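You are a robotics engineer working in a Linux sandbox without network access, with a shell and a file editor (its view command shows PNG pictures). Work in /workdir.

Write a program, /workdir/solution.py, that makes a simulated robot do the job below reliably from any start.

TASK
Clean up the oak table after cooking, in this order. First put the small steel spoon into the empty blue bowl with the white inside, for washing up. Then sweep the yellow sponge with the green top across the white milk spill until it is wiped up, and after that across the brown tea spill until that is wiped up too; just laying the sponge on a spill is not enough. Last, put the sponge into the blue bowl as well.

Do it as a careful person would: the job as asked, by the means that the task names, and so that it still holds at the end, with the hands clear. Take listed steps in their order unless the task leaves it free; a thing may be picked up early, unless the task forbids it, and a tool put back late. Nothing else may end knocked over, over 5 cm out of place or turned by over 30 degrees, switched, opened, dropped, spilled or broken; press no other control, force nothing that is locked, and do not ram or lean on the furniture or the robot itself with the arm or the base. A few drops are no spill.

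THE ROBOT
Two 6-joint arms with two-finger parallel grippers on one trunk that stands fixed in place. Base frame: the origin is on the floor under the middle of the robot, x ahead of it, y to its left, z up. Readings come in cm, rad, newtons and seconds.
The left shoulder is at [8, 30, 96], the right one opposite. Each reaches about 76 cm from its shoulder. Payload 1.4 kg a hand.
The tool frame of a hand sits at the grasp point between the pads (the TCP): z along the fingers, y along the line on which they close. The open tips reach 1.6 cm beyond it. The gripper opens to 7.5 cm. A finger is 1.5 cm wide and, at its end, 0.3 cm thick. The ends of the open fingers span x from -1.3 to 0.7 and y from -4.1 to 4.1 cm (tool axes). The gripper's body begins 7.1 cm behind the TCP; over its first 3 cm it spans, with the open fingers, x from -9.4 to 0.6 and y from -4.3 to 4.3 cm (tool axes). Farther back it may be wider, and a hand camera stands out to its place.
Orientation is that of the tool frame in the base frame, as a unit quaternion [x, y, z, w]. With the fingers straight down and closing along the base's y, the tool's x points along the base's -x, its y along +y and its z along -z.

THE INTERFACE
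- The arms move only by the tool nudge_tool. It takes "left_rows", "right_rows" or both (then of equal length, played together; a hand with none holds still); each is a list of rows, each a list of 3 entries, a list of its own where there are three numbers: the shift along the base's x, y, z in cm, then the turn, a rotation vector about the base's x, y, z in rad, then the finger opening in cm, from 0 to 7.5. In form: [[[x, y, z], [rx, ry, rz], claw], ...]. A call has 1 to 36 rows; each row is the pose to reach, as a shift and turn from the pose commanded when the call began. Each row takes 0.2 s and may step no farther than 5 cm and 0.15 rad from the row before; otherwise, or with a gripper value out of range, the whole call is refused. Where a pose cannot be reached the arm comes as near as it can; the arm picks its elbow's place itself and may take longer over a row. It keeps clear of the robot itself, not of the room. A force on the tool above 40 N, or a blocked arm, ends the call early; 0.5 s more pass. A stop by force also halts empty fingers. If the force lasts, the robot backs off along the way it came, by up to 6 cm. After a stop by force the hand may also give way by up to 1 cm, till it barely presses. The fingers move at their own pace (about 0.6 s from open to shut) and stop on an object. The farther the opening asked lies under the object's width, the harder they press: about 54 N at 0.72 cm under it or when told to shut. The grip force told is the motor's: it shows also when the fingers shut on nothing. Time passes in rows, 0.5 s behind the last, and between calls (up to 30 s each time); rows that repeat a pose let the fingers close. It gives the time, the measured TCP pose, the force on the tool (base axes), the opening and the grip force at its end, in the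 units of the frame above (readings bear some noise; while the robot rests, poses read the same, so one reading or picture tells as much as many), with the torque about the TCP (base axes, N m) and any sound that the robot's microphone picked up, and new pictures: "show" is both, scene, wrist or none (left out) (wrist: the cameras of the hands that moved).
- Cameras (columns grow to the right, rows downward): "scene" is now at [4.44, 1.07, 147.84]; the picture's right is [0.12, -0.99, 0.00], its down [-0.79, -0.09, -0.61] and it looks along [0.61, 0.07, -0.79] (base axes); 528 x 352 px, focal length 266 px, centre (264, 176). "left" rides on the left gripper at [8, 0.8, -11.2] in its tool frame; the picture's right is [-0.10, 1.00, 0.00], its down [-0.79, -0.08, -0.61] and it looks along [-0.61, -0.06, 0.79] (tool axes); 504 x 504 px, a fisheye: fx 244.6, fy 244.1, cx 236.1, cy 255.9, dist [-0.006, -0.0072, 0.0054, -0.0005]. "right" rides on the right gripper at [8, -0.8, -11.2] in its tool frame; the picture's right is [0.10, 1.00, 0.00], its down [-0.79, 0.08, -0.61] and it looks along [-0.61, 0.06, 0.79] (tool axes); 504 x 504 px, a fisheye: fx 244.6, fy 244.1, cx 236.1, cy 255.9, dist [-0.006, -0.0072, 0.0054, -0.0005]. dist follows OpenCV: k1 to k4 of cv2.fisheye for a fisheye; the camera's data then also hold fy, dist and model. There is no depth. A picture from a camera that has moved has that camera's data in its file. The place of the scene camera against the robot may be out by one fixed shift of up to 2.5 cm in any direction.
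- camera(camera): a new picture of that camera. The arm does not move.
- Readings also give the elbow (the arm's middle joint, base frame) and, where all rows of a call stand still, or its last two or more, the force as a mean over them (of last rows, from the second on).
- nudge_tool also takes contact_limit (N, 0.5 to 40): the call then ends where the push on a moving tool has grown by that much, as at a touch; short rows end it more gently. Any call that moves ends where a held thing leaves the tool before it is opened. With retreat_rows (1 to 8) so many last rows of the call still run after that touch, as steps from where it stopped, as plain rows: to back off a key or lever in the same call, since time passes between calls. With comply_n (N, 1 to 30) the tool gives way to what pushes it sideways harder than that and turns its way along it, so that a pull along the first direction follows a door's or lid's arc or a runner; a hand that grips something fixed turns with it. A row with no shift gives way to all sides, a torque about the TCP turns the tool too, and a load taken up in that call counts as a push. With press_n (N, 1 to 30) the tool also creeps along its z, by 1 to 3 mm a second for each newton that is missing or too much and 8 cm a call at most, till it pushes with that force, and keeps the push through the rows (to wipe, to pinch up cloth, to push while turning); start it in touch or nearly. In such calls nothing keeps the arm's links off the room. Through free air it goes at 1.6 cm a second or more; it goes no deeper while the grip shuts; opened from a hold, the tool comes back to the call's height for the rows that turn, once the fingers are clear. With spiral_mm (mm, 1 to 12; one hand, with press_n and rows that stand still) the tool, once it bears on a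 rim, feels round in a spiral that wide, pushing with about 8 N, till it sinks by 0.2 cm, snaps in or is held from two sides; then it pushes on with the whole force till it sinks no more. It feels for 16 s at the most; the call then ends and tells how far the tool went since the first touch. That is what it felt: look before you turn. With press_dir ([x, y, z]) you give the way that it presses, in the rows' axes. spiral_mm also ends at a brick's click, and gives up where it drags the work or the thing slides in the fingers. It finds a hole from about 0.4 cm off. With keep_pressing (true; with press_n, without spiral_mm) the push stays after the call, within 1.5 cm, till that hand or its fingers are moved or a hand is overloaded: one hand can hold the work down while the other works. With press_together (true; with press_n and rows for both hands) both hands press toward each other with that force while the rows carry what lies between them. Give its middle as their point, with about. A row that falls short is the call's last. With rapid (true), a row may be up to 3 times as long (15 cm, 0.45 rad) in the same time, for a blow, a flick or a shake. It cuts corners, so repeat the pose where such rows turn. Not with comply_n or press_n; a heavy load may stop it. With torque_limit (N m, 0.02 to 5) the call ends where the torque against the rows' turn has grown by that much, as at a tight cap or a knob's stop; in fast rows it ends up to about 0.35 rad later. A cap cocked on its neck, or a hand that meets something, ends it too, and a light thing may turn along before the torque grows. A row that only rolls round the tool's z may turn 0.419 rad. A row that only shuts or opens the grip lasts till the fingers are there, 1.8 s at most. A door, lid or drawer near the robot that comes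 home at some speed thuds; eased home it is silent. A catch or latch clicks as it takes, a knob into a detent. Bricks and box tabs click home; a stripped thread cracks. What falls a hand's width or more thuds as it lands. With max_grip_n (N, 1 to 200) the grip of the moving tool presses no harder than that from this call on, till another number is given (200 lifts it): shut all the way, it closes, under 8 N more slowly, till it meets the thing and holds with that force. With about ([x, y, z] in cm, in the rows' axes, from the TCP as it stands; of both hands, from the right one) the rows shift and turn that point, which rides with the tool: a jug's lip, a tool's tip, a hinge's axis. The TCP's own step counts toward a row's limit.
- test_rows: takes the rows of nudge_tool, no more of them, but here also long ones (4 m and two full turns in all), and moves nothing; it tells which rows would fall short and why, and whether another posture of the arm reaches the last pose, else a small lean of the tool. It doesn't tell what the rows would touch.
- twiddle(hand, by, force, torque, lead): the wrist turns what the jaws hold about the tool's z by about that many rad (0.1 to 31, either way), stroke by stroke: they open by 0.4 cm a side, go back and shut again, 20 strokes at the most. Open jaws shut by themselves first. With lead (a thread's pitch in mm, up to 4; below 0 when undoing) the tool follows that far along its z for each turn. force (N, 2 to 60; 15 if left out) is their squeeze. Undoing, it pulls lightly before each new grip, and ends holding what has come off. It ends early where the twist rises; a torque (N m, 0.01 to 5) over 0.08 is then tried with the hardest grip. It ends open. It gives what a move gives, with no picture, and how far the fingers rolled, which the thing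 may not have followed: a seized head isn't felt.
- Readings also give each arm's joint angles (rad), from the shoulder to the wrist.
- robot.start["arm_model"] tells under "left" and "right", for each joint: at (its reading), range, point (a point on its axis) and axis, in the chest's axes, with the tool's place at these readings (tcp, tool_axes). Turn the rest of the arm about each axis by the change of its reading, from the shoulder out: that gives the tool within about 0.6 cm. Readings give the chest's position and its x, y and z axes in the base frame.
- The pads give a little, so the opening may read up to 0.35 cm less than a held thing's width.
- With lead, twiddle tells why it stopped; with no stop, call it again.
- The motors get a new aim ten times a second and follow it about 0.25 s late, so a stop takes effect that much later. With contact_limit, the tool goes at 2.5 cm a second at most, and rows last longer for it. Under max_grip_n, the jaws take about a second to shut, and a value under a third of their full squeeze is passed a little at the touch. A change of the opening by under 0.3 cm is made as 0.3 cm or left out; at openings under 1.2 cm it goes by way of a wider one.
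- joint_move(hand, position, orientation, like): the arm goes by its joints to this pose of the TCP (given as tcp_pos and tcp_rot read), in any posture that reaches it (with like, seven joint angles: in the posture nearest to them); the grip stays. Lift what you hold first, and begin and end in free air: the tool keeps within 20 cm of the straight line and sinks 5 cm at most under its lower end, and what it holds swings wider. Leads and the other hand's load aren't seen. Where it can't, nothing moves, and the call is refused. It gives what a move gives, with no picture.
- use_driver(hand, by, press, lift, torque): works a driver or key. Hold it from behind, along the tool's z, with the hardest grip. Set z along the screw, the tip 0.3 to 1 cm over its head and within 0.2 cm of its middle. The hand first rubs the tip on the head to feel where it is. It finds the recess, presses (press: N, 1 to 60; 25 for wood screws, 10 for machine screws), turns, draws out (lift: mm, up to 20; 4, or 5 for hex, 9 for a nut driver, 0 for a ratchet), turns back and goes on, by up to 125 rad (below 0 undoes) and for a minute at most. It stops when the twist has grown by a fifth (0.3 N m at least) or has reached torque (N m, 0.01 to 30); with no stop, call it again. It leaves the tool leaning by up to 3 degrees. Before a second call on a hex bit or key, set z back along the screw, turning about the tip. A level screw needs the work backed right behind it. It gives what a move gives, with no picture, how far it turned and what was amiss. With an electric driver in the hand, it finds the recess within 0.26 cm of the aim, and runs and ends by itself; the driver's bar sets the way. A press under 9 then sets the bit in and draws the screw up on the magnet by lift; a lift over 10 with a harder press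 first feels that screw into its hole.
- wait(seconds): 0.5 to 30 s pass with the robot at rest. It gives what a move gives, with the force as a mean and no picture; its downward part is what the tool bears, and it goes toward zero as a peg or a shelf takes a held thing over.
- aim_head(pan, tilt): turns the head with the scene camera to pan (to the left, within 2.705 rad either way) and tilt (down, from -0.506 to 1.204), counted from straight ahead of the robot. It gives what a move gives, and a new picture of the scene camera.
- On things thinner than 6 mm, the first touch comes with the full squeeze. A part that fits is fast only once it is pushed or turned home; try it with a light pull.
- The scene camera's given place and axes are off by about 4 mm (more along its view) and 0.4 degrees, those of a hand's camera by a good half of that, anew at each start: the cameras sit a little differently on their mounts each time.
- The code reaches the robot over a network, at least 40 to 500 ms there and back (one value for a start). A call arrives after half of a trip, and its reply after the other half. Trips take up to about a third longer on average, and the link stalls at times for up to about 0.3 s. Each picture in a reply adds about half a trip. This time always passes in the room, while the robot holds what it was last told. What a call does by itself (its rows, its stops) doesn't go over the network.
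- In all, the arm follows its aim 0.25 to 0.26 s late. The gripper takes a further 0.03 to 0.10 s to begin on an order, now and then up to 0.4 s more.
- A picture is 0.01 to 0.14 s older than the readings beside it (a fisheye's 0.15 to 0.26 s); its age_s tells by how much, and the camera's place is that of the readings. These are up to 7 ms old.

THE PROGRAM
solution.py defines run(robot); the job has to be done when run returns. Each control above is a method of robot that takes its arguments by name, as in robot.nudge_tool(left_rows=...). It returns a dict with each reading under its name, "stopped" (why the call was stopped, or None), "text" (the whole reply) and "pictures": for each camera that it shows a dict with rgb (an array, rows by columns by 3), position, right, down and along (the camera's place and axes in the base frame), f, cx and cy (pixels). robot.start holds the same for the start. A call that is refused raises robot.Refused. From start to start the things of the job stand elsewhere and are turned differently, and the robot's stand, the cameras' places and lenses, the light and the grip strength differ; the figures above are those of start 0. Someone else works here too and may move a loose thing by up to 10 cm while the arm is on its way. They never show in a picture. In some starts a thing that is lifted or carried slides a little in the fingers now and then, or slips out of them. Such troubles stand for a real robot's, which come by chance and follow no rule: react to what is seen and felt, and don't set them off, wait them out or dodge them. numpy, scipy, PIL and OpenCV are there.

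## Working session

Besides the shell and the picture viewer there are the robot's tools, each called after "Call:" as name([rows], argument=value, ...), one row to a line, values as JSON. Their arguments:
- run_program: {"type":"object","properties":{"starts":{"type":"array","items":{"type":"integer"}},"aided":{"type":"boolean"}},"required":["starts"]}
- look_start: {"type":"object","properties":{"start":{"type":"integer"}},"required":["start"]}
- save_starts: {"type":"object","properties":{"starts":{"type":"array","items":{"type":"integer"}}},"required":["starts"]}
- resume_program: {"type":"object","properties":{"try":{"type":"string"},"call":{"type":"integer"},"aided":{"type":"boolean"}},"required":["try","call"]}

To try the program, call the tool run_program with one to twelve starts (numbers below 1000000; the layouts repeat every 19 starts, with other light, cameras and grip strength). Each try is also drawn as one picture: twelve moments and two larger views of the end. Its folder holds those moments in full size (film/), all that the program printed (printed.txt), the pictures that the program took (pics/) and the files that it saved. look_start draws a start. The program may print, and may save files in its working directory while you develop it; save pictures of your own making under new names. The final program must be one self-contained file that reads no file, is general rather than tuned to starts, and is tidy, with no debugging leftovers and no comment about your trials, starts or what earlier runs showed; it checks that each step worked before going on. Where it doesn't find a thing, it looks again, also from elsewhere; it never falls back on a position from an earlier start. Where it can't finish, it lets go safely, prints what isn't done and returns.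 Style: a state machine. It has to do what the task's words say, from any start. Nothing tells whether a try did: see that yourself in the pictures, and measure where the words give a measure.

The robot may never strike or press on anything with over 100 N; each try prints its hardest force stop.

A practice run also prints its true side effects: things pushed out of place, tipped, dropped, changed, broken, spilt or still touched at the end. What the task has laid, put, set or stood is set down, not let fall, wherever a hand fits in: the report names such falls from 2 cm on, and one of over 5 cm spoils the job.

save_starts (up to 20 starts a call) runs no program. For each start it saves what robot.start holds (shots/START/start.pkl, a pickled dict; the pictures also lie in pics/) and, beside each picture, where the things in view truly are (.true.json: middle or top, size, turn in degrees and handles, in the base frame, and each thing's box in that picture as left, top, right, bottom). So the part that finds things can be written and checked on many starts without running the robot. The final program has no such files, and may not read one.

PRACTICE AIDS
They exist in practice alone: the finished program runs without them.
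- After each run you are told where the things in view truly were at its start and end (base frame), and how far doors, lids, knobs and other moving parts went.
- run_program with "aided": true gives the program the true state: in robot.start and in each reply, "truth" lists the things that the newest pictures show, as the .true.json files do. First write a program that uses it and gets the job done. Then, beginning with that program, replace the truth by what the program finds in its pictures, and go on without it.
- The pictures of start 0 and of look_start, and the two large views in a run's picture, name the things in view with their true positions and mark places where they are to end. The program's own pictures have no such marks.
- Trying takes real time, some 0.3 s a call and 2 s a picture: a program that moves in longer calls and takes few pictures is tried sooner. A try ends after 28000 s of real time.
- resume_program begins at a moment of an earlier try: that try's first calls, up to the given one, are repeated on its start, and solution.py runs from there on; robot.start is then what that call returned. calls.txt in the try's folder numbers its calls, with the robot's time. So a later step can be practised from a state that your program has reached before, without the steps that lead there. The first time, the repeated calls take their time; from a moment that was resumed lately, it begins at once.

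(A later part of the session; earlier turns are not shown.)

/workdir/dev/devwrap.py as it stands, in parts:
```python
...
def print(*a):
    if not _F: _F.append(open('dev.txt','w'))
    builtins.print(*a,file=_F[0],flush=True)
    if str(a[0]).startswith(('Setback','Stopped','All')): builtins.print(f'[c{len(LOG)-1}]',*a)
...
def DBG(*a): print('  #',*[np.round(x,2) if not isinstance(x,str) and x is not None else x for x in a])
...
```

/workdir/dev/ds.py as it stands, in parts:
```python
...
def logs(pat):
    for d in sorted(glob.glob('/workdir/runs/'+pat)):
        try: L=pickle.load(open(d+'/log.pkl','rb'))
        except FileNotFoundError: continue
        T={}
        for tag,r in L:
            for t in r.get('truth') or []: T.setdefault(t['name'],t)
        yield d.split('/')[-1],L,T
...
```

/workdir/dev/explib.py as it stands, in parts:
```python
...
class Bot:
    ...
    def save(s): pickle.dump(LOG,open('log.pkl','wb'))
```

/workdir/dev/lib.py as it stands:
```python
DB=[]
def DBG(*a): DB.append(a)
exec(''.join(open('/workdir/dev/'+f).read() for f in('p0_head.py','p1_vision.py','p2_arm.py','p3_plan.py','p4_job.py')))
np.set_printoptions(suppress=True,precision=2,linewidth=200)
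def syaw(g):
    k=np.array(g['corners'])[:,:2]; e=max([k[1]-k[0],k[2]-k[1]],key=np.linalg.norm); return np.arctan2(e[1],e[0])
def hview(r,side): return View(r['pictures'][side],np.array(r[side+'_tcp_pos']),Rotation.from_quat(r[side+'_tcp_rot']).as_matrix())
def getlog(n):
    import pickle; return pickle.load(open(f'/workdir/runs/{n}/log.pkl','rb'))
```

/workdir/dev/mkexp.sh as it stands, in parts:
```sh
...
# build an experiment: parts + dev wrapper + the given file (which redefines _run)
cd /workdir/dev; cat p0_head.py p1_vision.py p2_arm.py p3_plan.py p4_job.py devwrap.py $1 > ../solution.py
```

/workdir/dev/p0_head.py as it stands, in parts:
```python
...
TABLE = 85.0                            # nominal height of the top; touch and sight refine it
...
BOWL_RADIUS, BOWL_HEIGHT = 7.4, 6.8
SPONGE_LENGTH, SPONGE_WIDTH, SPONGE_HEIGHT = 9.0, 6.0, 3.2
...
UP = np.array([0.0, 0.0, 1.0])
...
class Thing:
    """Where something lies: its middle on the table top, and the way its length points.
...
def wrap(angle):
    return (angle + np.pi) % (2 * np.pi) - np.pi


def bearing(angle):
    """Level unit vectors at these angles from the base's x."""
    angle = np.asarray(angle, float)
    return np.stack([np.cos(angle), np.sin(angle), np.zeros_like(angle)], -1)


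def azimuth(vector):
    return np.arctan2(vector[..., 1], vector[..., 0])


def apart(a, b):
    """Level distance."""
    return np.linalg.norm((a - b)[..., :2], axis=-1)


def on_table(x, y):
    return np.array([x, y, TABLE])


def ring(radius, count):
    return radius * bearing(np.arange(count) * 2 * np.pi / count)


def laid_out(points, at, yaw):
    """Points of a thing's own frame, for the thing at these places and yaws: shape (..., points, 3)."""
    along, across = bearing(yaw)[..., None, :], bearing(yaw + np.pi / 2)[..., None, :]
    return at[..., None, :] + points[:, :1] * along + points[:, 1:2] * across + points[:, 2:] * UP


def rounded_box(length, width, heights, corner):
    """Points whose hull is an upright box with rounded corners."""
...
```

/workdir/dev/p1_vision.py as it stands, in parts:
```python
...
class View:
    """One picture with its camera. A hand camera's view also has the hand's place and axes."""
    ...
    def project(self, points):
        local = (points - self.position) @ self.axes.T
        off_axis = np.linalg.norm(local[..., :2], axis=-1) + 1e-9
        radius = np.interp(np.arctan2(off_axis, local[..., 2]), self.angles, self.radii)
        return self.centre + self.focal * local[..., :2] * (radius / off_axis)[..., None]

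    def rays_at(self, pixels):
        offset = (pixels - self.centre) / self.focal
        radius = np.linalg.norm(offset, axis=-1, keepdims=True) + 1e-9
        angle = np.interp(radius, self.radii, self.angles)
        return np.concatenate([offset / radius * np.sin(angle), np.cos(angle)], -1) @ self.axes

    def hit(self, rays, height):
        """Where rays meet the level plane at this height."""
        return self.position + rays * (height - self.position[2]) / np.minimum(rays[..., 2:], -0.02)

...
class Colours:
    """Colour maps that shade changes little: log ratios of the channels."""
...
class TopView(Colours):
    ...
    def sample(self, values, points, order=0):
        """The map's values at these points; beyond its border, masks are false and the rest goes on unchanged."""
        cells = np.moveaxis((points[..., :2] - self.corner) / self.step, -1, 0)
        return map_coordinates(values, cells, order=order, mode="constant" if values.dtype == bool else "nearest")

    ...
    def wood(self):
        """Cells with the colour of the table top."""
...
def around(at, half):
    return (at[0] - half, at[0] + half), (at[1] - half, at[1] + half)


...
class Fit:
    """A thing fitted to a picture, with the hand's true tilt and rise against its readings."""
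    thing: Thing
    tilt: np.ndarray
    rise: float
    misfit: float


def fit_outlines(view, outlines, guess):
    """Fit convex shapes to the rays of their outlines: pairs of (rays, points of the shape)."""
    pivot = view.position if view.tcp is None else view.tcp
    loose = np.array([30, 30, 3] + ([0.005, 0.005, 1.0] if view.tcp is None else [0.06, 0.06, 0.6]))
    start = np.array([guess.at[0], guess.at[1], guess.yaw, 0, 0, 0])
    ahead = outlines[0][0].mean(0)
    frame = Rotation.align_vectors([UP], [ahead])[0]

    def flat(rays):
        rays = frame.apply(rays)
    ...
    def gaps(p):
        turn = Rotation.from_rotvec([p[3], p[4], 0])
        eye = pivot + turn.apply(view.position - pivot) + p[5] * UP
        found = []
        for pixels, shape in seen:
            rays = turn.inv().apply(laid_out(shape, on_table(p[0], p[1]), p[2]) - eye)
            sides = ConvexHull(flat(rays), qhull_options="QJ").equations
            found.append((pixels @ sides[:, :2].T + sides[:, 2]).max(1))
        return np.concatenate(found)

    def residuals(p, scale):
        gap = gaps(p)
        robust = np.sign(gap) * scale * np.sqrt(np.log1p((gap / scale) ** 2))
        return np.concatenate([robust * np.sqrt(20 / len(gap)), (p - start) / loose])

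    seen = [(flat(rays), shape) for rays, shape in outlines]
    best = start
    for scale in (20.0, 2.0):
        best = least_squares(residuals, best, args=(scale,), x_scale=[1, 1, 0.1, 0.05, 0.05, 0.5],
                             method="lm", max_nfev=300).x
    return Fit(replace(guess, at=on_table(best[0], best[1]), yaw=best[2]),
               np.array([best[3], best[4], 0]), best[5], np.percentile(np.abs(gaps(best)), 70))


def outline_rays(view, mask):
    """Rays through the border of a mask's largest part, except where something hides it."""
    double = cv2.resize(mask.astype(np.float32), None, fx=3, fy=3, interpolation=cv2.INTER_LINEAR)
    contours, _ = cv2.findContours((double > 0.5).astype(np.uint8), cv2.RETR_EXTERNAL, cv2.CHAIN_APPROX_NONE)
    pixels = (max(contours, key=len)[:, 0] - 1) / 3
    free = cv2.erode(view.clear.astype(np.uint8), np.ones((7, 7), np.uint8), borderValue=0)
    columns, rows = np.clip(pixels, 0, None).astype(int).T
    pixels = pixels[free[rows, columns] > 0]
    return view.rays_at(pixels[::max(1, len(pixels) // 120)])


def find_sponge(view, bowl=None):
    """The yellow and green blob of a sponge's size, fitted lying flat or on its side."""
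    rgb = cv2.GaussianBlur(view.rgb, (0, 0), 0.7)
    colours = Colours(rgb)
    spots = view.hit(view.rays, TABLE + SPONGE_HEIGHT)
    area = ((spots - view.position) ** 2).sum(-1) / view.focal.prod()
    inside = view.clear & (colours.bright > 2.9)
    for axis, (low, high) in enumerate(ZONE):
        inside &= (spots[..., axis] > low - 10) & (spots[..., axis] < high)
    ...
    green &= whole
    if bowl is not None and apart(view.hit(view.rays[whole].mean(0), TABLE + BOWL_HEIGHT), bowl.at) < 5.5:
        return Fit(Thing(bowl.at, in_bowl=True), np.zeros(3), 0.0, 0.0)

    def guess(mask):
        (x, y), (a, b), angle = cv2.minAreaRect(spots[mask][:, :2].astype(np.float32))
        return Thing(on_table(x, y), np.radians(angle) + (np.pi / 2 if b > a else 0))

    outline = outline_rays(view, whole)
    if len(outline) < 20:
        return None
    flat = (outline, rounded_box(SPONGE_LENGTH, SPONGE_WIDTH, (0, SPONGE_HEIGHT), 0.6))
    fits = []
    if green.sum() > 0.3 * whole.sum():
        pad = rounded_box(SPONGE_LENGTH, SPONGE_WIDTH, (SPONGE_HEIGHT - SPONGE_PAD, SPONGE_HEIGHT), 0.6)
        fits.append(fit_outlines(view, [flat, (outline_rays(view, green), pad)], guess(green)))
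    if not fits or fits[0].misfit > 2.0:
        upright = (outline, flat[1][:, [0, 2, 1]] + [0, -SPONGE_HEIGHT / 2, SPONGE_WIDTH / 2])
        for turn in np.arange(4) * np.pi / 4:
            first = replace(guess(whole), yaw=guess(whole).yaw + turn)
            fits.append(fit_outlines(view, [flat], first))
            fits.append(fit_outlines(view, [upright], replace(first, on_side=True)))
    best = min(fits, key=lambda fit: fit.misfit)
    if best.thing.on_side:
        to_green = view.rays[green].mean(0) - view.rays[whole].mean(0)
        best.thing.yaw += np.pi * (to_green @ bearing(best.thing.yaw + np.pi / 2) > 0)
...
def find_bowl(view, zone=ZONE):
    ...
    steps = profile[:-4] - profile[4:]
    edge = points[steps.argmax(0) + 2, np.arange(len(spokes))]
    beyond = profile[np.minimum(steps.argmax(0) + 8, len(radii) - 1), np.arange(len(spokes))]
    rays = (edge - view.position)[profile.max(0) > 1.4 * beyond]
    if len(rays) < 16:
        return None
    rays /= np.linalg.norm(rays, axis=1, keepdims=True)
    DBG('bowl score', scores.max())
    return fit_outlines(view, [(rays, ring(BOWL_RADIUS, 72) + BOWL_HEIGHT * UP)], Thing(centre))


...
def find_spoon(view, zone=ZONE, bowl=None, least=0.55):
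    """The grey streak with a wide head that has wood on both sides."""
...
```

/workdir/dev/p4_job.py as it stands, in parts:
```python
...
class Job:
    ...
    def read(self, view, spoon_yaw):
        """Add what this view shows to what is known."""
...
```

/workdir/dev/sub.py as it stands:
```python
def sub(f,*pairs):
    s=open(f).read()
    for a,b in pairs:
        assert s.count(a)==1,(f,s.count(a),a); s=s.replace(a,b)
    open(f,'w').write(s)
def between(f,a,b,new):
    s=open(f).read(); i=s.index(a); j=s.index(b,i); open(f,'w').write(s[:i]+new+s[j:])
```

View /tmp/a.png

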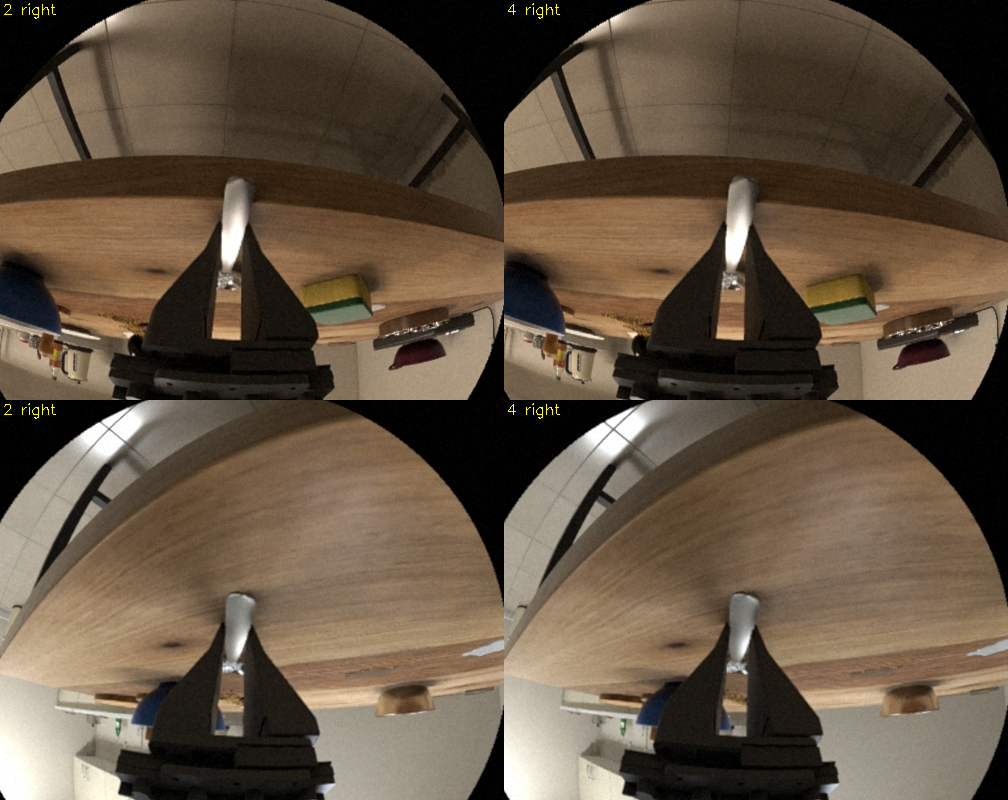

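```bash
cd /workdir/dev; cat > spv.py <<'E'
from lib import *; from ds import *
def spoon_views(pat):
  for nm,L,T in logs(pat):
    T=dict(T); last=None
    for j,(tag,r) in enumerate(L):
        for t in r.get('truth') or []: T[t['name']]=t
        if 'left_tcp_pos' in r: last=r
        if tag!='pick' or not r.get('pictures') or 'steel spice spoon' not in T: continue
        side=list(r['pictures'])[0]; s=T['steel spice spoon']
        if s['centre'][2]>86.5 or nm=='010_start53' and j>12: continue
        tcp=np.array(last[side+'_tcp_pos']); R=Rotation.from_quat(last[side+'_tcp_rot']).as_matrix()
        if apart(tcp,np.array(s['centre']))>14: continue
        yield nm,j,View(r['pictures'][side],tcp,R),Thing(on_table(*s['centre'][:2]),np.radians(s['yaw']))
if __name__=='__main__':
  import sys
  for nm,j,v,s in spoon_views(sys.argv[1]):
    h=azimuth(v.tool[:,1])-np.pi/2; DB.clear(); f=find_spoon(v,around(v.tcp,20))
    o=f"{nm} c{j} z{v.tcp[2]-85:.1f} l{np.degrees(np.arccos(-v.tool[2,2])):.0f} turn{np.cos(h-s.yaw):+.0f} off{apart(v.tcp,s.at):.1f} s{DB[0][1]:.2f} "
    if f: e=f.thing.at-s.at; o+=f"along {e@bearing(h):+.1f} across {e@bearing(h+np.pi/2):+.1f} yaw {np.degrees(wrap(f.thing.yaw-s.yaw)):+.0f} pitch {np.degrees(f.tilt@bearing(h+np.pi/2)):+.0f} roll {np.degrees(f.tilt@bearing(h)):+.0f} rise {f.rise:.1f} m{f.misfit:.1f}"
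    print(o)
E
python3 spv.py '0[01][089]*'
```

```text
008_start1 c5 z9.0 l21 turn+1 off3.3 s0.82 along -0.2 across +0.8 yaw -4 pitch -0 roll -1 rise -1.4 m0.7
008_start1 c9 z4.5 l20 turn+1 off2.3 s0.83 along -0.2 across +0.7 yaw -4 pitch -2 roll -1 rise -0.7 m0.9
009_start0 c6 z8.1 l20 turn+1 off0.9 s0.75 along +0.1 across -1.3 yaw -5 pitch -6 roll -1 rise -0.1 m0.7
009_start0 c9 z4.1 l20 turn+1 off2.9 s0.73 along +0.4 across -1.2 yaw -5 pitch -6 roll -1 rise 0.2 m0.7
009_start17 c6 z7.7 l45 turn+1 off3.7 s0.75 along +1.0 across +0.6 yaw +3 pitch +0 roll +0 rise 0.0 m0.0
009_start17 c9 z4.0 l45 turn+1 off3.4 s0.84 along -0.7 across +0.8 yaw +1 pitch -2 roll +5 rise -0.8 m1.3
009_start17 c26 z7.7 l19 turn+1 off1.7 s0.78 along -0.4 across +0.4 yaw -1 pitch +3 roll -1 rise -1.5 m1.0
009_start17 c29 z5.1 l21 turn+1 off1.9 s0.76 along -0.3 across +0.3 yaw -1 pitch +1 roll -2 rise -0.9 m0.8
009_start7 c5 z9.0 l30 turn-1 off2.4 s0.85 along -0.6 across -0.1 yaw -1 pitch -3 roll -3 rise -1.2 m0.6
009_start7 c9 z4.4 l30 turn-1 off6.6 s0.78 along +1.4 across +0.9 yaw +8 pitch +0 roll +0 rise 0.0 m0.0
009_start7 c15 z8.8 l20 turn+1 off2.1 s0.67 along -0.3 across +0.3 yaw -2 pitch -1 roll +1 rise -0.8 m0.5
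009_start7 c19 z4.5 l20 turn+1 off2.1 s0.72 along -0.0 across +0.2 yaw -2 pitch -3 roll +0 rise -0.2 m0.7
010_start40 c5 z8.4 l30 turn-1 off2.2 s0.88 along -0.6 across -0.9 yaw -0 pitch -6 roll -3 rise -1.0 m0.5
010_start40 c9 z5.0 l31 turn-1 off5.1 s0.90 along +0.0 across -0.3 yaw -4 pitch +0 roll +0 rise 0.0 m0.0
010_start40 c15 z8.4 l25 turn-1 off1.9 s0.91 along -0.5 across -0.7 yaw -0 pitch -6 roll -3 rise -1.1 m0.6
010_start40 c21 z8.9 l11 turn-1 off2.0 s0.92 along -0.4 across -0.8 yaw -0 pitch -5 roll -3 rise -1.2 m0.9
010_start40 c25 z4.5 l10 turn-1 off2.8 s0.92 along -1.0 across -0.5 yaw -0 pitch -7 roll -3 rise -1.6 m0.7
010_start40 c39 z9.4 l31 turn-1 off2.8 s0.91 along -0.9 across -0.6 yaw -1 pitch -7 roll -2 rise -1.7 m0.8
010_start40 c43 z4.3 l30 turn-1 off3.3 s0.91 along -1.5 across -0.6 yaw -1 pitch -5 roll -4 rise -0.9 m0.5
010_start41 c5 z8.8 l25 turn+1 off2.8 s0.88 along -0.3 across +0.3 yaw +2 pitch -1 roll +1 rise -0.8 m0.7
010_start41 c9 z4.6 l25 turn+1 off2.1 s0.81 along -0.6 across +0.1 yaw +2 pitch -1 roll -1 rise -0.3 m0.9
010_start42 c5 z9.0 l26 turn-1 off1.8 s0.89 along +0.2 across +0.9 yaw -0 pitch -2 roll -1 rise -1.7 m0.7
010_start42 c9 z4.3 l25 turn-1 off2.3 s0.88 along -0.3 across +0.6 yaw -0 pitch +1 roll -2 rise -1.0 m0.4
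010_start43 c5 z8.7 l36 turn-1 off2.5 s0.88 along -0.4 across -1.0 yaw -3 pitch -5 roll -1 rise -1.1 m0.8
010_start43 c9 z4.4 l35 turn-1 off2.6 s0.91 along -0.8 across -0.8 yaw -3 pitch -4 roll +0 rise -0.5 m0.8
010_start44 c5 z9.1 l36 turn-1 off3.7 s0.67 along -0.0 across +0.3 yaw +3 pitch +0 roll +0 rise 0.0 m0.0
010_start44 c9 z4.5 l35 turn-1 off10.9 s0.79 along -1.5 across +0.3 yaw +1 pitch +0 roll -0 rise 0.0 m0.4
010_start44 c15 z8.9 l36 turn-1 off4.0 s0.87 along -1.2 across -0.2 yaw +2 pitch -3 roll -1 rise -1.0 m0.6
010_start44 c19 z4.3 l35 turn-1 off3.5 s0.80 along -1.4 across -0.1 yaw +1 pitch -2 roll -1 rise -0.6 m0.5
010_start47 c5 z9.2 l26 turn-1 off2.2 s0.91 along -0.6 across -0.3 yaw -2 pitch -6 roll -1 rise -1.6 m0.8
010_start47 c9 z4.2 l25 turn-1 off2.9 s0.90 along -0.9 across -0.4 yaw -3 pitch -3 roll -3 rise -0.7 m0.4
010_start48 c5 z9.1 l26 turn-1 off1.5 s0.87 along +0.1 across -0.5 yaw +1 pitch -6 roll -2 rise -1.2 m0.7
010_start48 c9 z4.3 l25 turn-1 off2.2 s0.88 along -0.8 across -0.2 yaw +1 pitch -4 roll -3 rise -0.9 m0.6
010_start49 c5 z8.2 l25 turn-1 off3.1 s0.88 along -0.7 across -1.1 yaw +1 pitch -3 roll -2 rise -0.9 m0.7
010_start49 c8 z5.0 l26 turn-1 off3.1 s0.89 along -0.9 across -0.9 yaw +1 pitch -2 roll -2 rise -0.5 m0.8
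010_start50 c5 z9.2 l26 turn-1 off2.0 s0.82 along +0.0 across +0.1 yaw -3 pitch -7 roll -0 rise -1.8 m0.8
010_start50 c9 z4.8 l26 turn-1 off2.3 s0.85 along -1.0 across -0.1 yaw -3 pitch -5 roll -2 rise -1.6 m0.6
010_start51 c5 z8.9 l26 turn-1 off3.7 s0.88 along -1.2 across +0.2 yaw -1 pitch -3 roll -3 rise -1.4 m0.7
010_start51 c9 z4.3 l25 turn-1 off3.4 s0.88 along -1.5 across +0.2 yaw -1 pitch -1 roll -3 rise -0.9 m0.5
010_start52 c5 z9.3 l26 turn-1 off1.8 s0.90 along -0.4 across -0.6 yaw +5 pitch -4 roll -0 rise -1.8 m0.9
010_start52 c9 z4.3 l25 turn-1 off11.6 s0.47 
010_start52 c15 z9.2 l26 turn-1 off2.1 s0.89 along -0.3 across -0.2 yaw +4 pitch -2 roll +1 rise -1.2 m0.5
010_start52 c19 z4.2 l25 turn-1 off2.6 s0.90 along -0.6 across +0.1 yaw +5 pitch -1 roll +1 rise -1.1 m0.5
010_start53 c5 z8.8 l40 turn-1 off3.7 s0.73 along +4.0 across -0.9 yaw +2 pitch +0 roll +0 rise 0.0 m0.0
010_start53 c7 z8.1 l41 turn-1 off1.8 s0.69 along +4.2 across -0.6 yaw -2 pitch +0 roll +0 rise 0.0 m0.0
010_start53 c10 z4.5 l40 turn-1 off1.9 s0.60 along -0.9 across -0.4 yaw -178 pitch +0 roll +0 rise 0.0 m0.0
```

```bash
cd /workdir/dev; cat > /tmp/e.py <<'E'
exec(open('sub.py').read())
between('p1_vision.py','    rough = Fit(spoon','def shows_spoon','''    rough = Fit(spoon, np.zeros(3), 0.0, 0.0)
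    return rough if view.tcp is None else outline_spoon(view, top, spoon) or rough


def spoon_rays(view, top, spoon):
    spots = view.hit(view.rays, TABLE + 0.7)
    along, across = (np.abs((spots - spoon.at) @ bearing(spoon.yaw + turn)) for turn in (0, np.pi / 2))
    near = view.clear & (along < 16) & (across < 3.5)
    disc = cv2.getStructuringElement(cv2.MORPH_ELLIPSE, (31, 31))
    table = cv2.erode(cv2.morphologyEx(top.wood().astype(np.uint8), cv2.MORPH_CLOSE, disc), None) > 0
    tint = Colours(cv2.GaussianBlur(view.rgb, (0, 0), 0.8)).tint
    usable = near & top.sample(table, spots)
    grey = usable & (tint < 0.6 * np.median(tint[usable]))
    count, labels = cv2.connectedComponents(grey.astype(np.uint8))
    on_axis = np.bincount(labels[grey & (along < 6) & (across < 0.5)], minlength=count)
    steel = (on_axis[labels] > 15).astype(np.uint8)
    DBG('masks', usable, steel)
    if not steel.any() or (cv2.dilate(steel, None) > near).any():
        return None
    hull = cv2.fillConvexPoly(np.zeros_like(steel), cv2.convexHull(cv2.findNonZero(steel)), 1)
    return outline_rays(view, hull)


def outline_spoon(view, top, spoon):
    """Refine a close view of the spoon by its outline, if that stands free on the wood."""
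    rays = spoon_rays(view, top, spoon)
    if rays is None:
        return None
    shape = np.vstack([ring(1.0, 24) * [2.1, 1.6, 0] + [-4.9, 0, 1.1], ring(1.0, 12) * [1.4, 1.0, 0] + [-4.9, 0, 0.3],
                       ring(0.6, 12) + [6.4, 0, 0.6]])
    fit = fit_outlines(view, [(rays, shape)], spoon)
    return fit if fit.misfit < 2.0 and np.linalg.norm(fit.tilt) < 0.15 else None


''')
E
python3 /tmp/e.py; cat > t18.py <<'E'
from spv import *; from PIL import Image
ims=[]
for nm,j,v,s in spoon_views('0[01][089]*'):
    if (nm[4:],j) not in (('start17',6),('start7',9),('start40',9),('start44',5),('start44',9),('start52',9),('start53',5),('start53',7),('start53',10),('start49',8),('start51',9),('start41',9)): continue
    DB.clear(); f=find_spoon(v,around(v.tcp,20),None,0.4); m=[d for d in DB if d[0]=='masks'][0]
    im=np.clip(v.rgb,0,255).astype(np.uint8)
    im=cv2.resize(im,None,fx=1.5,fy=1.5)
    for mask,col in ((m[1],[0,255,0]),(m[2],[255,0,255])):
        im[cv2.Canny(cv2.resize(mask.astype(np.uint8)*255,None,fx=1.5,fy=1.5),50,100)>0]=col
    im=im[20:440,170:560].copy(); cv2.putText(im,f'{nm} {j} m{f.misfit:.1f}',(2,14),0,0.5,(255,255,0)); ims.append(im)
Image.fromarray(np.vstack([np.hstack(ims[k:k+4]) for k in range(0,12,4)])).save('/tmp/a.png')
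E
python3 t18.py
```

```text
(no output)
```

View /tmp/a.png

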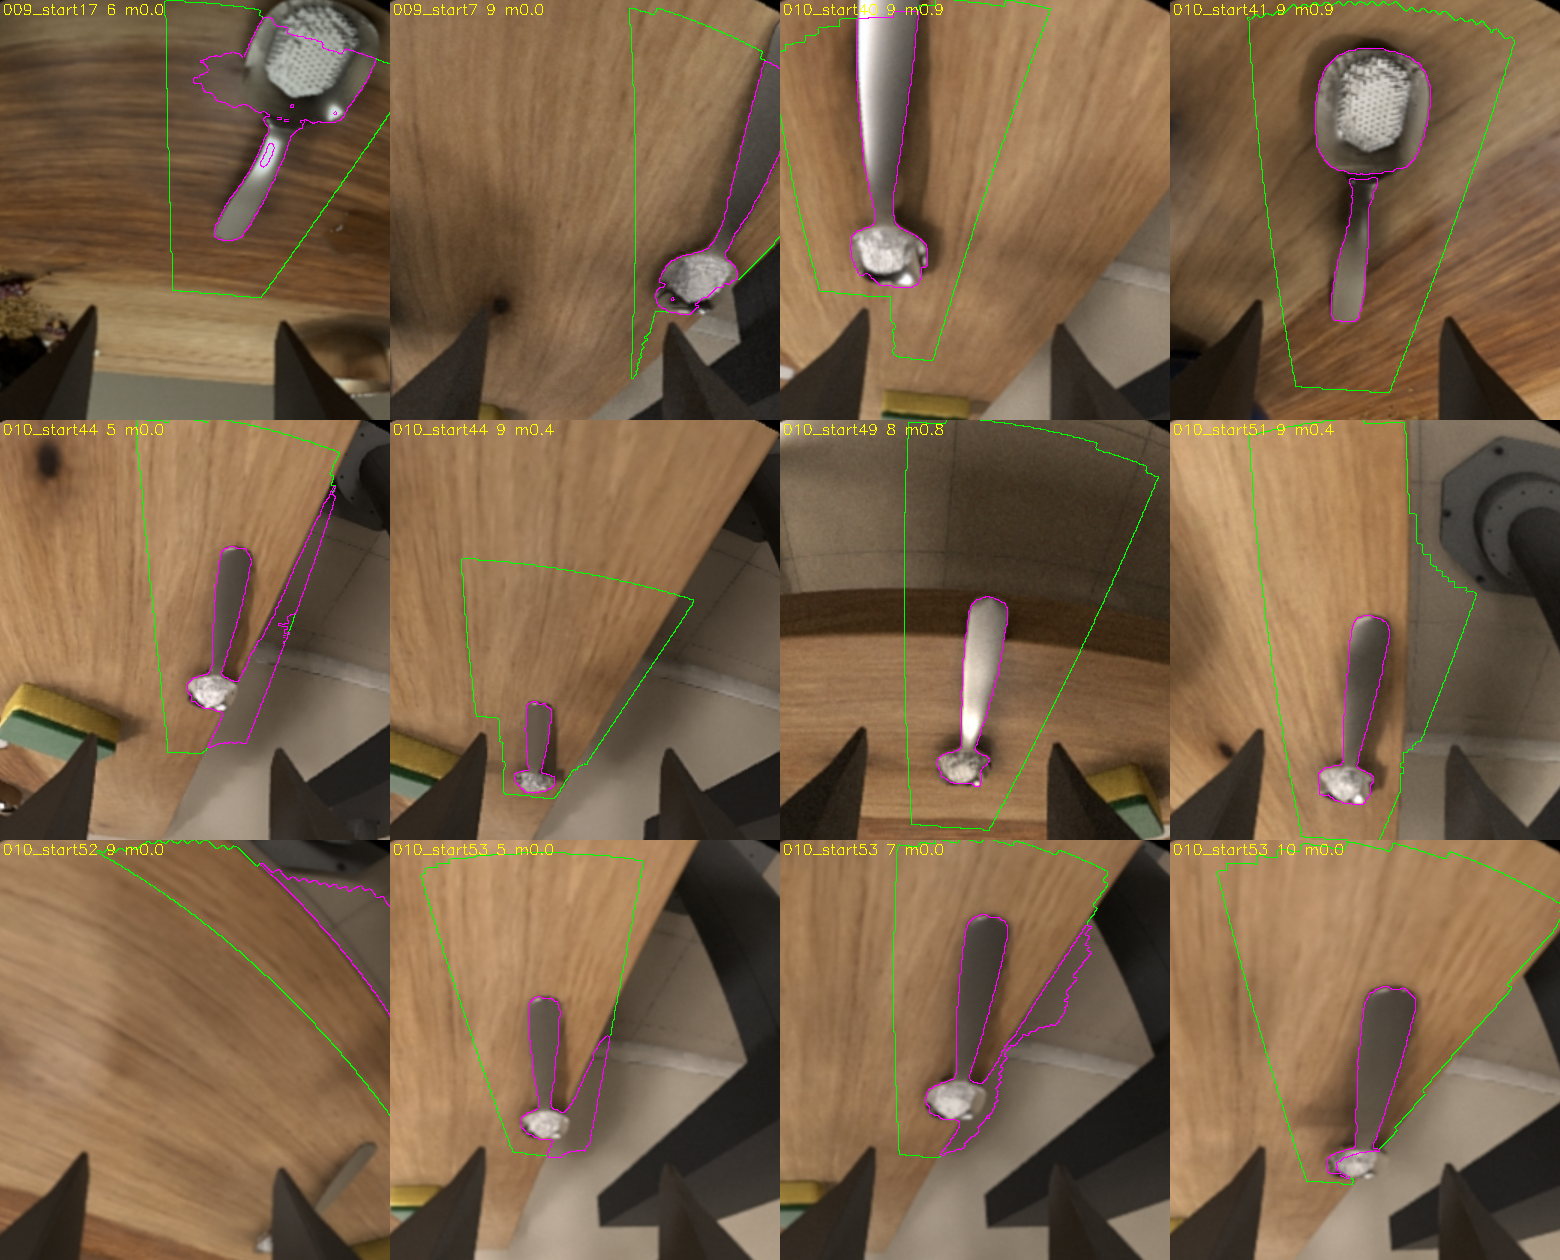

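```bash
cd /workdir/dev; cat > t19.py <<'E'
from spv import *; import pickle, scipy.sparse as sps
def spoon_border(view, spoon):
    spots = view.hit(view.rays, TABLE + 0.7) - spoon.at
    along, across = (np.abs(spots @ bearing(spoon.yaw + turn)) for turn in (0, np.pi / 2))
    near = view.clear & (along < 16) & (across < 2.6)
    tint = Colours(cv2.GaussianBlur(view.rgb, (0, 0), 0.8)).tint
    grey = (near & (tint < 0.55 * np.percentile(tint[near], 75))).astype(np.uint8)
    count, labels = cv2.connectedComponents(cv2.morphologyEx(grey, cv2.MORPH_CLOSE, np.ones((5, 5), np.uint8)))
    on_axis = np.bincount(labels[(labels > 0) & (along < 6) & (across < 0.5)], minlength=count)
    steel = on_axis[labels] > 15
    double = cv2.resize(steel.astype(np.float32), None, fx=3, fy=3, interpolation=cv2.INTER_LINEAR)
    contours, _ = cv2.findContours((double > 0.5).astype(np.uint8), cv2.RETR_EXTERNAL, cv2.CHAIN_APPROX_NONE)
    pixels = (np.vstack(contours)[:, 0] - 1) / 3
    free = cv2.erode(near.astype(np.uint8), np.ones((5, 5), np.uint8), borderValue=0)
    columns, rows = np.clip(pixels, 0, None).astype(int).T
    pixels = pixels[free[rows, columns] > 0]
    return view.rays_at(pixels[::max(1, len(pixels) // 120)])
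def shapes(q):
    a,b,zf,zb,zh,zn,zm,ze,wn,wm,we,wt,sq,bot=q
    c=ring(1.0,24); c=np.sign(c)*np.abs(c)**sq
    head=np.vstack([c*[a,b,0]+[-7+a,0,0]+(zf+(zb-zf)*(c[:,:1]+1)/2)*UP, ring(bot,12)*[a,b,0]+[-7+a,0,0.2], ring(0.3,6)*[a,b,0]+[-7+a,0,zh]])
    h=np.array([[-7+2*a-0.2,wn,zn],[2.4,wm,zm],[6.3,we,ze],[7,wt,ze]]); h=np.vstack([h,h*[1,-1,1]])
    return head,h
def gaps(view,rays,frame,p,S):
    flat=lambda r:(lambda r:view.focal[0]*r[:,:2]/np.maximum(r[:,2:],1e-3))(frame.apply(r))
    turn=Rotation.from_rotvec([p[3],p[4],0]); eye=view.tcp+turn.apply(view.position-view.tcp)+p[5]*UP; px=flat(rays); G=[]
    for shape in S:
        sides=ConvexHull(flat(turn.inv().apply(laid_out(shape,on_table(p[0],p[1]),p[2])-eye))).equations
        G.append((px@sides[:,:2].T+sides[:,2]).max(1))
    return np.min(G,0)
if __name__=='__main__':
    D=[]
    for nm,j,v,s in spoon_views('0[01][089]*'):
        f=find_spoon(v,around(v.tcp,20))
        if not f or f.misfit==0: continue
        r=spoon_border(v,f.thing); D.append((v,r,Rotation.align_vectors([UP],[r.mean(0)])[0],s,np.r_[f.thing.at[:2],f.thing.yaw,f.tilt[:2],0]))
    q0=np.array([2.3,1.65,1.0,1.0,1.3,1.0,0.7,0.3,0.3,0.62,0.78,0.45,0.7,0.5]); n=len(q0)
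    def res(x):
        S=shapes(x[:n]); R=[(x[:n]-q0)/0.6]
        for k,(v,r,fr,s,_) in enumerate(D):
            p=x[n+6*k:n+6*k+6]; g=gaps(v,r,fr,p,S); g=np.sign(g)*1.5*np.sqrt(np.log1p((g/1.5)**2))
            R+=[g*np.sqrt(30/len(g)),(p[:2]-s.at[:2])/0.6,p[3:5]/0.07,[p[5]/0.5]]
        return np.concatenate(R)
    sp=sps.lil_matrix((n+sum(len(d[1])+5 for d in D),n+6*len(D))); sp[:,:n]=1; o=n
    for k,d in enumerate(D): sp[o:o+len(d[1])+5,n+6*k:n+6*k+6]=1; o+=len(d[1])+5
    x=np.r_[q0,np.concatenate([d[4] for d in D])]
    x=least_squares(res,x,jac_sparsity=sp,x_scale=np.r_[np.ones(n)*.3,np.tile([1,1,.1,.05,.05,.5],len(D))],max_nfev=60,diff_step=None).x
    print(len(D),dict(zip('a,b,zf,zb,zh,zn,zm,ze,wn,wm,we,wt,sq,bot'.split(','),x[:n].round(2).tolist())))
    P=x[n:].reshape(-1,6); print('rise',P[:,5].mean(),P[:,5].std()); print(np.array([np.percentile(np.abs(gaps(d[0],d[1],d[2],p,shapes(x[:n]))),70) for d,p in zip(D,P)]))
    print(np.array([(p[:2]-d[3].at[:2])@bearing(azimuth(d[0].tool[:,1])-np.pi/2)[:2] for d,p in zip(D,P)]))
E
time python3 t19.py
```

```text
39 {'a': 2.24, 'b': 1.67, 'zf': 0.92, 'zb': 0.89, 'zh': 1.68, 'zn': 1.27, 'zm': 0.81, 'ze': 0.23, 'wn': 0.32, 'wm': 0.69, 'we': 0.79, 'wt': 0.45, 'sq': 0.76, 'bot': 0.37}
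rise -0.011222728021255084 0.469847514752721
[0.53 0.49 0.55 0.63 1.54 2.12 4.26 0.52 0.71 0.56 0.71 0.83 0.58 0.58 0.72 0.74 0.59 0.38 0.75 0.6  0.88 0.72 0.66 0.63 0.7  0.68 0.53 0.65 0.64 0.97 0.84 0.77 0.54 0.78 0.53 0.62 0.63 0.55 0.5 ]
[-0.09 -0.07  0.15  0.49 -0.24 -0.14 -0.06  0.08  0.08  0.16 -0.04 -0.42 -0.16 -0.45 -0.15  0.02 -0.1  -0.23 -0.48  0.61  0.97  0.42 -0.02  0.36 -0.02  0.54  0.08  0.43  0.64 -0.1  -0.13 -0.23  0.47
 -0.13 -0.45 -0.15  0.11  0.07  0.32]
real	0m42.980s
user	0m42.264s
sys	0m0.646s
```

```bash
cd /workdir/dev; cat > /tmp/e.py <<'E'
exec(open('sub.py').read())
between('p1_vision.py','    rough = Fit(spoon','def shows_spoon','''    return Fit(spoon, np.zeros(3), 0.0, 0.0) if view.tcp is None else outline_spoon(view, spoon)


def outline_spoon(view, line):
    """Fit the spoon to the grey along this line of a close view. A slanting view leaves its ends in doubt."""
    spots = view.hit(view.rays, TABLE + 0.7) - line.at
    along, across = (np.abs(spots @ bearing(line.yaw + turn)) for turn in (0, np.pi / 2))
    near = view.clear & (along < 16) & (across < 2.6)
    tint = Colours(cv2.GaussianBlur(view.rgb, (0, 0), 0.8)).tint
    grey = (near & (tint < 0.55 * np.percentile(tint[near], 75))).astype(np.uint8)
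    count, labels = cv2.connectedComponents(cv2.morphologyEx(grey, cv2.MORPH_CLOSE, np.ones((5, 5), np.uint8)))
    on_axis = np.bincount(labels[(labels > 0) & (along < 6) & (across < 0.5)], minlength=count)
    outline = outline_rays(view, on_axis[labels] > 15, near)
    if len(outline) < 20:
        return None
    guesses = [Thing(line.at + shift * bearing(line.yaw), line.yaw + turn) for turn in (0, np.pi) for shift in (0, -3, 3)]
    best = min((fit_outlines(view, [(outline, spoon_shapes())], guess) for guess in guesses), key=lambda fit: fit.cost)
    return best if best.misfit < 5 else None


''')
sub('p1_vision.py',
("""    rise: float
    misfit: float
""","""    rise: float
    misfit: float
    cost: float = 0.0
"""),
('''"""Fit convex shapes to the rays of their outlines: pairs of (rays, points of the shape)."""''',
 '''"""Fit a thing to outlines: pairs of (rays through the outline, points of each convex part within it)."""'''),
("""        found = []
        for pixels, shape in seen:
            rays = turn.inv().apply(laid_out(shape, on_table(p[0], p[1]), p[2]) - eye)
            sides = ConvexHull(flat(rays), qhull_options="QJ").equations
            found.append((pixels @ sides[:, :2].T + sides[:, 2]).max(1))
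        return np.concatenate(found)
""","""
        def outside(pixels, part):
            rays = turn.inv().apply(laid_out(part, on_table(p[0], p[1]), p[2]) - eye)
            sides = ConvexHull(flat(rays), qhull_options="QJ").equations
            return (pixels @ sides[:, :2].T + sides[:, 2]).max(1)

        return np.concatenate([np.min([outside(pixels, part) for part in parts], 0) for pixels, parts in seen])
"""),
("[(flat(rays), shape) for rays, shape in outlines]","[(flat(rays), parts) for rays, parts in outlines]"),
("""    return Fit(replace(guess, at=on_table(best[0], best[1]), yaw=best[2]),
               np.array([best[3], best[4], 0]), best[5], np.percentile(np.abs(gaps(best)), 70))
""","""    return Fit(replace(guess, at=on_table(best[0], best[1]), yaw=best[2]), np.array([best[3], best[4], 0]), best[5],
               np.percentile(np.abs(gaps(best)), 70), (residuals(best, 2.0) ** 2).sum())
"""),
("    flat = (outline, rounded_box(SPONGE_LENGTH, SPONGE_WIDTH, (0, SPONGE_HEIGHT), 0.6))\n","    box = rounded_box(SPONGE_LENGTH, SPONGE_WIDTH, (0, SPONGE_HEIGHT), 0.6)\n    flat = (outline, [box])\n"),
("(outline_rays(view, green), pad)","(outline_rays(view, green, view.clear), [pad])"),
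("outline_rays(view, whole)","outline_rays(view, whole, view.clear)"),
("(outline, flat[1][:, [0, 2, 1]] + [0, -SPONGE_HEIGHT / 2, SPONGE_WIDTH / 2])","(outline, [box[:, [0, 2, 1]] + [0, -SPONGE_HEIGHT / 2, SPONGE_WIDTH / 2]])"),
("[(rays, ring(BOWL_RADIUS, 72) + BOWL_HEIGHT * UP)]","[(rays, [ring(BOWL_RADIUS, 72) + BOWL_HEIGHT * UP])]"))
between('p1_vision.py','def outline_rays','def find_sponge','''def outline_rays(view, mask, window):
    """Rays through the border of a mask's large parts, except where they run out of the window."""
    fine = cv2.resize(mask.astype(np.float32), None, fx=3, fy=3, interpolation=cv2.INTER_LINEAR)
    contours, _ = cv2.findContours((fine > 0.5).astype(np.uint8), cv2.RETR_EXTERNAL, cv2.CHAIN_APPROX_NONE)
    if not contours:
        return np.zeros((0, 3))
    longest = max(len(contour) for contour in contours)
    pixels = (np.vstack([contour for contour in contours if len(contour) > 0.25 * longest])[:, 0] - 1) / 3
    free = cv2.erode(window.astype(np.uint8), np.ones((5, 5), np.uint8), borderValue=0)
    columns, rows = np.clip(pixels, 0, None).astype(int).T
    pixels = pixels[free[rows, columns] > 0]
    return view.rays_at(pixels[::max(1, len(pixels) // 120)])


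''')
s=open('p0_head.py').read().rstrip('\n')+'''


def spoon_shapes():
    """Points whose hulls are the spoon's head, heaped with salt, and its handle."""
    oval = ring(1.0, 24)
    oval = np.sign(oval) * np.abs(oval) ** 0.75 * [2.25, 1.67, 0]
    head = np.vstack([oval * share + [-4.75, 0, height] for share, height in ((0.37, 0.2), (1, 0.9), (0.3, 1.65))])
    side = np.array([[-2.7, 0.32, 1.27], [2.4, 0.69, 0.8], [6.3, 0.79, 0.23], [7, 0.45, 0.23]])
    return head, np.vstack([side, side * [1, -1, 1]])
'''
open('p0_head.py','w').write(s)
E
python3 /tmp/e.py; time python3 spv.py '0[01][089]*'
```

```text
008_start1 c5 z9.0 l21 turn+1 off3.3 s0.82 along -0.1 across +0.8 yaw -4 pitch +1 roll -1 rise -0.4 m0.5
008_start1 c9 z4.5 l20 turn+1 off2.3 s0.83 along -0.1 across +0.7 yaw -4 pitch +1 roll -0 rise -0.4 m0.5
009_start0 c6 z8.1 l20 turn+1 off0.9 s0.75 along +0.1 across -1.5 yaw -6 pitch -3 roll -3 rise 0.3 m0.5
009_start0 c9 z4.1 l20 turn+1 off2.9 s0.73 along +0.5 across -1.3 yaw -6 pitch -3 roll -3 rise 0.3 m0.6
009_start17 c6 z7.7 l45 turn+1 off3.7 s0.75 along +0.3 across +0.6 yaw +1 pitch -2 roll +3 rise -1.0 m2.7
009_start17 c9 z4.0 l45 turn+1 off3.4 s0.84 along -0.4 across +0.9 yaw +1 pitch -0 roll +4 rise -0.8 m2.3
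009_start17 c26 z7.7 l19 turn+1 off1.7 s0.78 along -0.1 across -0.0 yaw -1 pitch +2 roll -4 rise -0.6 m2.2
009_start17 c29 z5.1 l21 turn+1 off1.9 s0.76 along -0.1 across +0.1 yaw -1 pitch +2 roll -4 rise -0.4 m4.1
009_start7 c5 z9.0 l30 turn-1 off2.4 s0.85 along +0.1 across +0.3 yaw -2 pitch +3 roll -2 rise 0.5 m0.6
009_start7 c9 z4.4 l30 turn-1 off6.6 s0.78 along +0.1 across +0.8 yaw -2 pitch +3 roll +1 rise -0.0 m1.2
009_start7 c15 z8.8 l20 turn+1 off2.1 s0.67 along +0.1 across +0.4 yaw -2 pitch -1 roll +1 rise 0.3 m0.7
009_start7 c19 z4.5 l20 turn+1 off2.1 s0.72 along +0.2 across +0.4 yaw -2 pitch -1 roll +1 rise 0.4 m0.5
010_start40 c5 z8.4 l30 turn-1 off2.2 s0.88 along -0.0 across -0.3 yaw -1 pitch +1 roll -1 rise 0.5 m0.7
010_start40 c9 z5.0 l31 turn-1 off5.1 s0.90 along -0.5 across -0.3 yaw -1 pitch -2 roll -1 rise -0.2 m0.8
010_start40 c15 z8.4 l25 turn-1 off1.9 s0.91 along -0.2 across -0.4 yaw -1 pitch -0 roll -2 rise 0.2 m0.6
010_start40 c21 z8.9 l11 turn-1 off2.0 s0.92 along -0.5 across -0.4 yaw -1 pitch +0 roll -1 rise 0.0 m0.6
010_start40 c25 z4.5 l10 turn-1 off2.8 s0.92 along -0.2 across -0.3 yaw -1 pitch +1 roll -1 rise 0.2 m0.7
010_start40 c39 z9.4 l31 turn-1 off2.8 s0.91 along +0.0 across -0.8 yaw -2 pitch -3 roll -4 rise -0.3 m0.7
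010_start40 c43 z4.3 l30 turn-1 off3.3 s0.91 along -0.1 across -0.6 yaw -1 pitch -2 roll -5 rise -0.0 m0.6
010_start41 c5 z8.8 l25 turn+1 off2.8 s0.88 along -0.2 across +0.2 yaw +2 pitch +1 roll +0 rise -0.2 m0.5
010_start41 c9 z4.6 l25 turn+1 off2.1 s0.81 along -0.5 across +0.2 yaw +2 pitch +2 roll +1 rise -0.0 m0.7
010_start42 c5 z9.0 l26 turn-1 off1.8 s0.89 along +0.7 across +0.7 yaw +0 pitch +4 roll -2 rise 0.1 m0.6
010_start42 c9 z4.3 l25 turn-1 off2.3 s0.88 along +1.0 across +0.8 yaw -0 pitch +6 roll -0 rise 0.6 m0.8
010_start43 c5 z8.7 l36 turn-1 off2.5 s0.88 along +0.4 across -0.8 yaw -3 pitch -4 roll +0 rise -0.4 m0.7
010_start43 c9 z4.4 l35 turn-1 off2.6 s0.91 along +0.0 across -0.7 yaw -3 pitch -3 roll +1 rise -0.2 m0.7
010_start44 c5 z9.1 l36 turn-1 off3.7 s0.67 along +0.4 across +0.4 yaw +1 pitch +1 roll -1 rise 0.8 m1.3
010_start44 c9 z4.5 l35 turn-1 off10.9 s0.79 along +0.2 across +0.2 yaw +1 pitch +0 roll -0 rise 0.5 m0.6
010_start44 c15 z8.9 l36 turn-1 off4.0 s0.87 along -0.1 across +0.3 yaw +1 pitch +2 roll +0 rise 0.8 m0.7
010_start44 c19 z4.3 l35 turn-1 off3.5 s0.80 along +0.4 across +0.1 yaw +1 pitch +2 roll -1 rise 0.7 m0.7
010_start47 c5 z9.2 l26 turn-1 off2.2 s0.91 along +0.1 across -0.4 yaw -2 pitch +0 roll -1 rise 0.2 m0.6
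010_start47 c9 z4.2 l25 turn-1 off2.9 s0.90 along +0.4 across -0.3 yaw -3 pitch +2 roll -1 rise 0.7 m0.6
010_start48 c5 z9.1 l26 turn-1 off1.5 s0.87 along +0.7 across -0.2 yaw +1 pitch -3 roll -1 rise -0.3 m0.7
010_start48 c9 z4.3 l25 turn-1 off2.2 s0.88 along -0.1 across -0.0 yaw +1 pitch -3 roll -2 rise -0.6 m1.0
010_start49 c5 z8.2 l25 turn-1 off3.1 s0.88 along -0.1 across -0.8 yaw +1 pitch -0 roll -0 rise -0.1 m0.8
010_start49 c8 z5.0 l26 turn-1 off3.1 s0.89 along -0.3 across -0.6 yaw +1 pitch -1 roll -1 rise -0.1 m0.8
010_start50 c5 z9.2 l26 turn-1 off2.0 s0.82 along +0.5 across -0.1 yaw -3 pitch -2 roll -1 rise -0.6 m0.6
010_start50 c9 z4.8 l26 turn-1 off2.3 s0.85 along -0.2 across -0.1 yaw -3 pitch -3 roll -1 rise -1.1 m0.7
010_start51 c5 z8.9 l26 turn-1 off3.7 s0.88 along -0.5 across +0.3 yaw -2 pitch +2 roll -3 rise 0.1 m0.6
010_start51 c9 z4.3 l25 turn-1 off3.4 s0.88 along -0.2 across +0.3 yaw -2 pitch +4 roll -2 rise 0.6 m0.6
010_start52 c5 z9.3 l26 turn-1 off1.8 s0.90 along +0.1 across -0.5 yaw +5 pitch +0 roll -0 rise -0.6 m0.7
010_start52 c9 z4.3 l25 turn-1 off11.6 s0.47 
010_start52 c15 z9.2 l26 turn-1 off2.1 s0.89 along +0.1 across +0.3 yaw +4 pitch +2 roll +3 rise -0.2 m0.6
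010_start52 c19 z4.2 l25 turn-1 off2.6 s0.90 along +0.3 across +0.5 yaw +5 pitch +2 roll +4 rise -0.3 m0.5
010_start53 c5 z8.8 l40 turn-1 off3.7 s0.73 along +2.4 across -0.7 yaw +1 pitch +4 roll +1 rise 0.4 m0.7
010_start53 c7 z8.1 l41 turn-1 off1.8 s0.69 along +2.2 across -0.4 yaw +1 pitch +5 roll +2 rise -0.1 m1.4
010_start53 c10 z4.5 l40 turn-1 off1.9 s0.60 along +2.6 across +0.2 yaw +0 pitch +4 roll +3 rise -0.2 m0.8
real	0m47.903s
user	0m47.499s
sys	0m0.603s
```

```bash
cd /workdir/dev; cat > t18.py <<'E'
from spv import *; from PIL import Image
ims=[]
for nm,j,v,s in spoon_views('0[01][089]*'):
    if (nm[4:],j) not in (('start17',29),('start53',5),('start53',7),('start53',10)): continue
    f=find_spoon(v,around(v.tcp,20),None,0.4)
    im=cv2.resize(np.clip(v.rgb,0,255).astype(np.uint8),None,fx=2,fy=2)
    turn=Rotation.from_rotvec(f.tilt)
    for part in spoon_shapes():
        P=laid_out(part,f.thing.at,f.thing.yaw); P=v.tcp+turn.inv().apply(P-v.tcp-f.rise*UP)
        cv2.polylines(im,[cv2.convexHull((v.project(P)*2+.5).astype(np.int32))],True,(255,0,255))
        cv2.polylines(im,[cv2.convexHull((v.project(laid_out(part,s.at,s.yaw))*2+.5).astype(np.int32))],True,(0,255,0))
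    x=np.linspace(45,75,30)
    im=im[20:640,230:730].copy(); cv2.putText(im,f'{nm} {j} m{f.misfit:.1f}',(2,14),0,0.5,(255,255,0)); ims.append(im)
    g=find_sponge(v); print(g and (g.thing.at,np.degrees(g.tilt),g.rise))
Image.fromarray(np.hstack(ims)).save('/tmp/a.png')
L=getlog('010_start53')
for c in (4,6,9): print(L[c][1]['right_joint angles'])
E
python3 t18.py
```

```text
(array([43.99,  7.17, 85.  ]), array([6.71, 0.42, 0.  ]), np.float64(0.14573386871950986))
None
None
None
[0.428, 0.126, 0.0, 1.913, 0.869, 0.902, -1.213]
[0.555, 0.257, 0.0, 1.789, 0.815, 0.909, -1.112]
[0.56, 0.276, 0.0, 1.92, 0.618, 0.932, -1.059]
```

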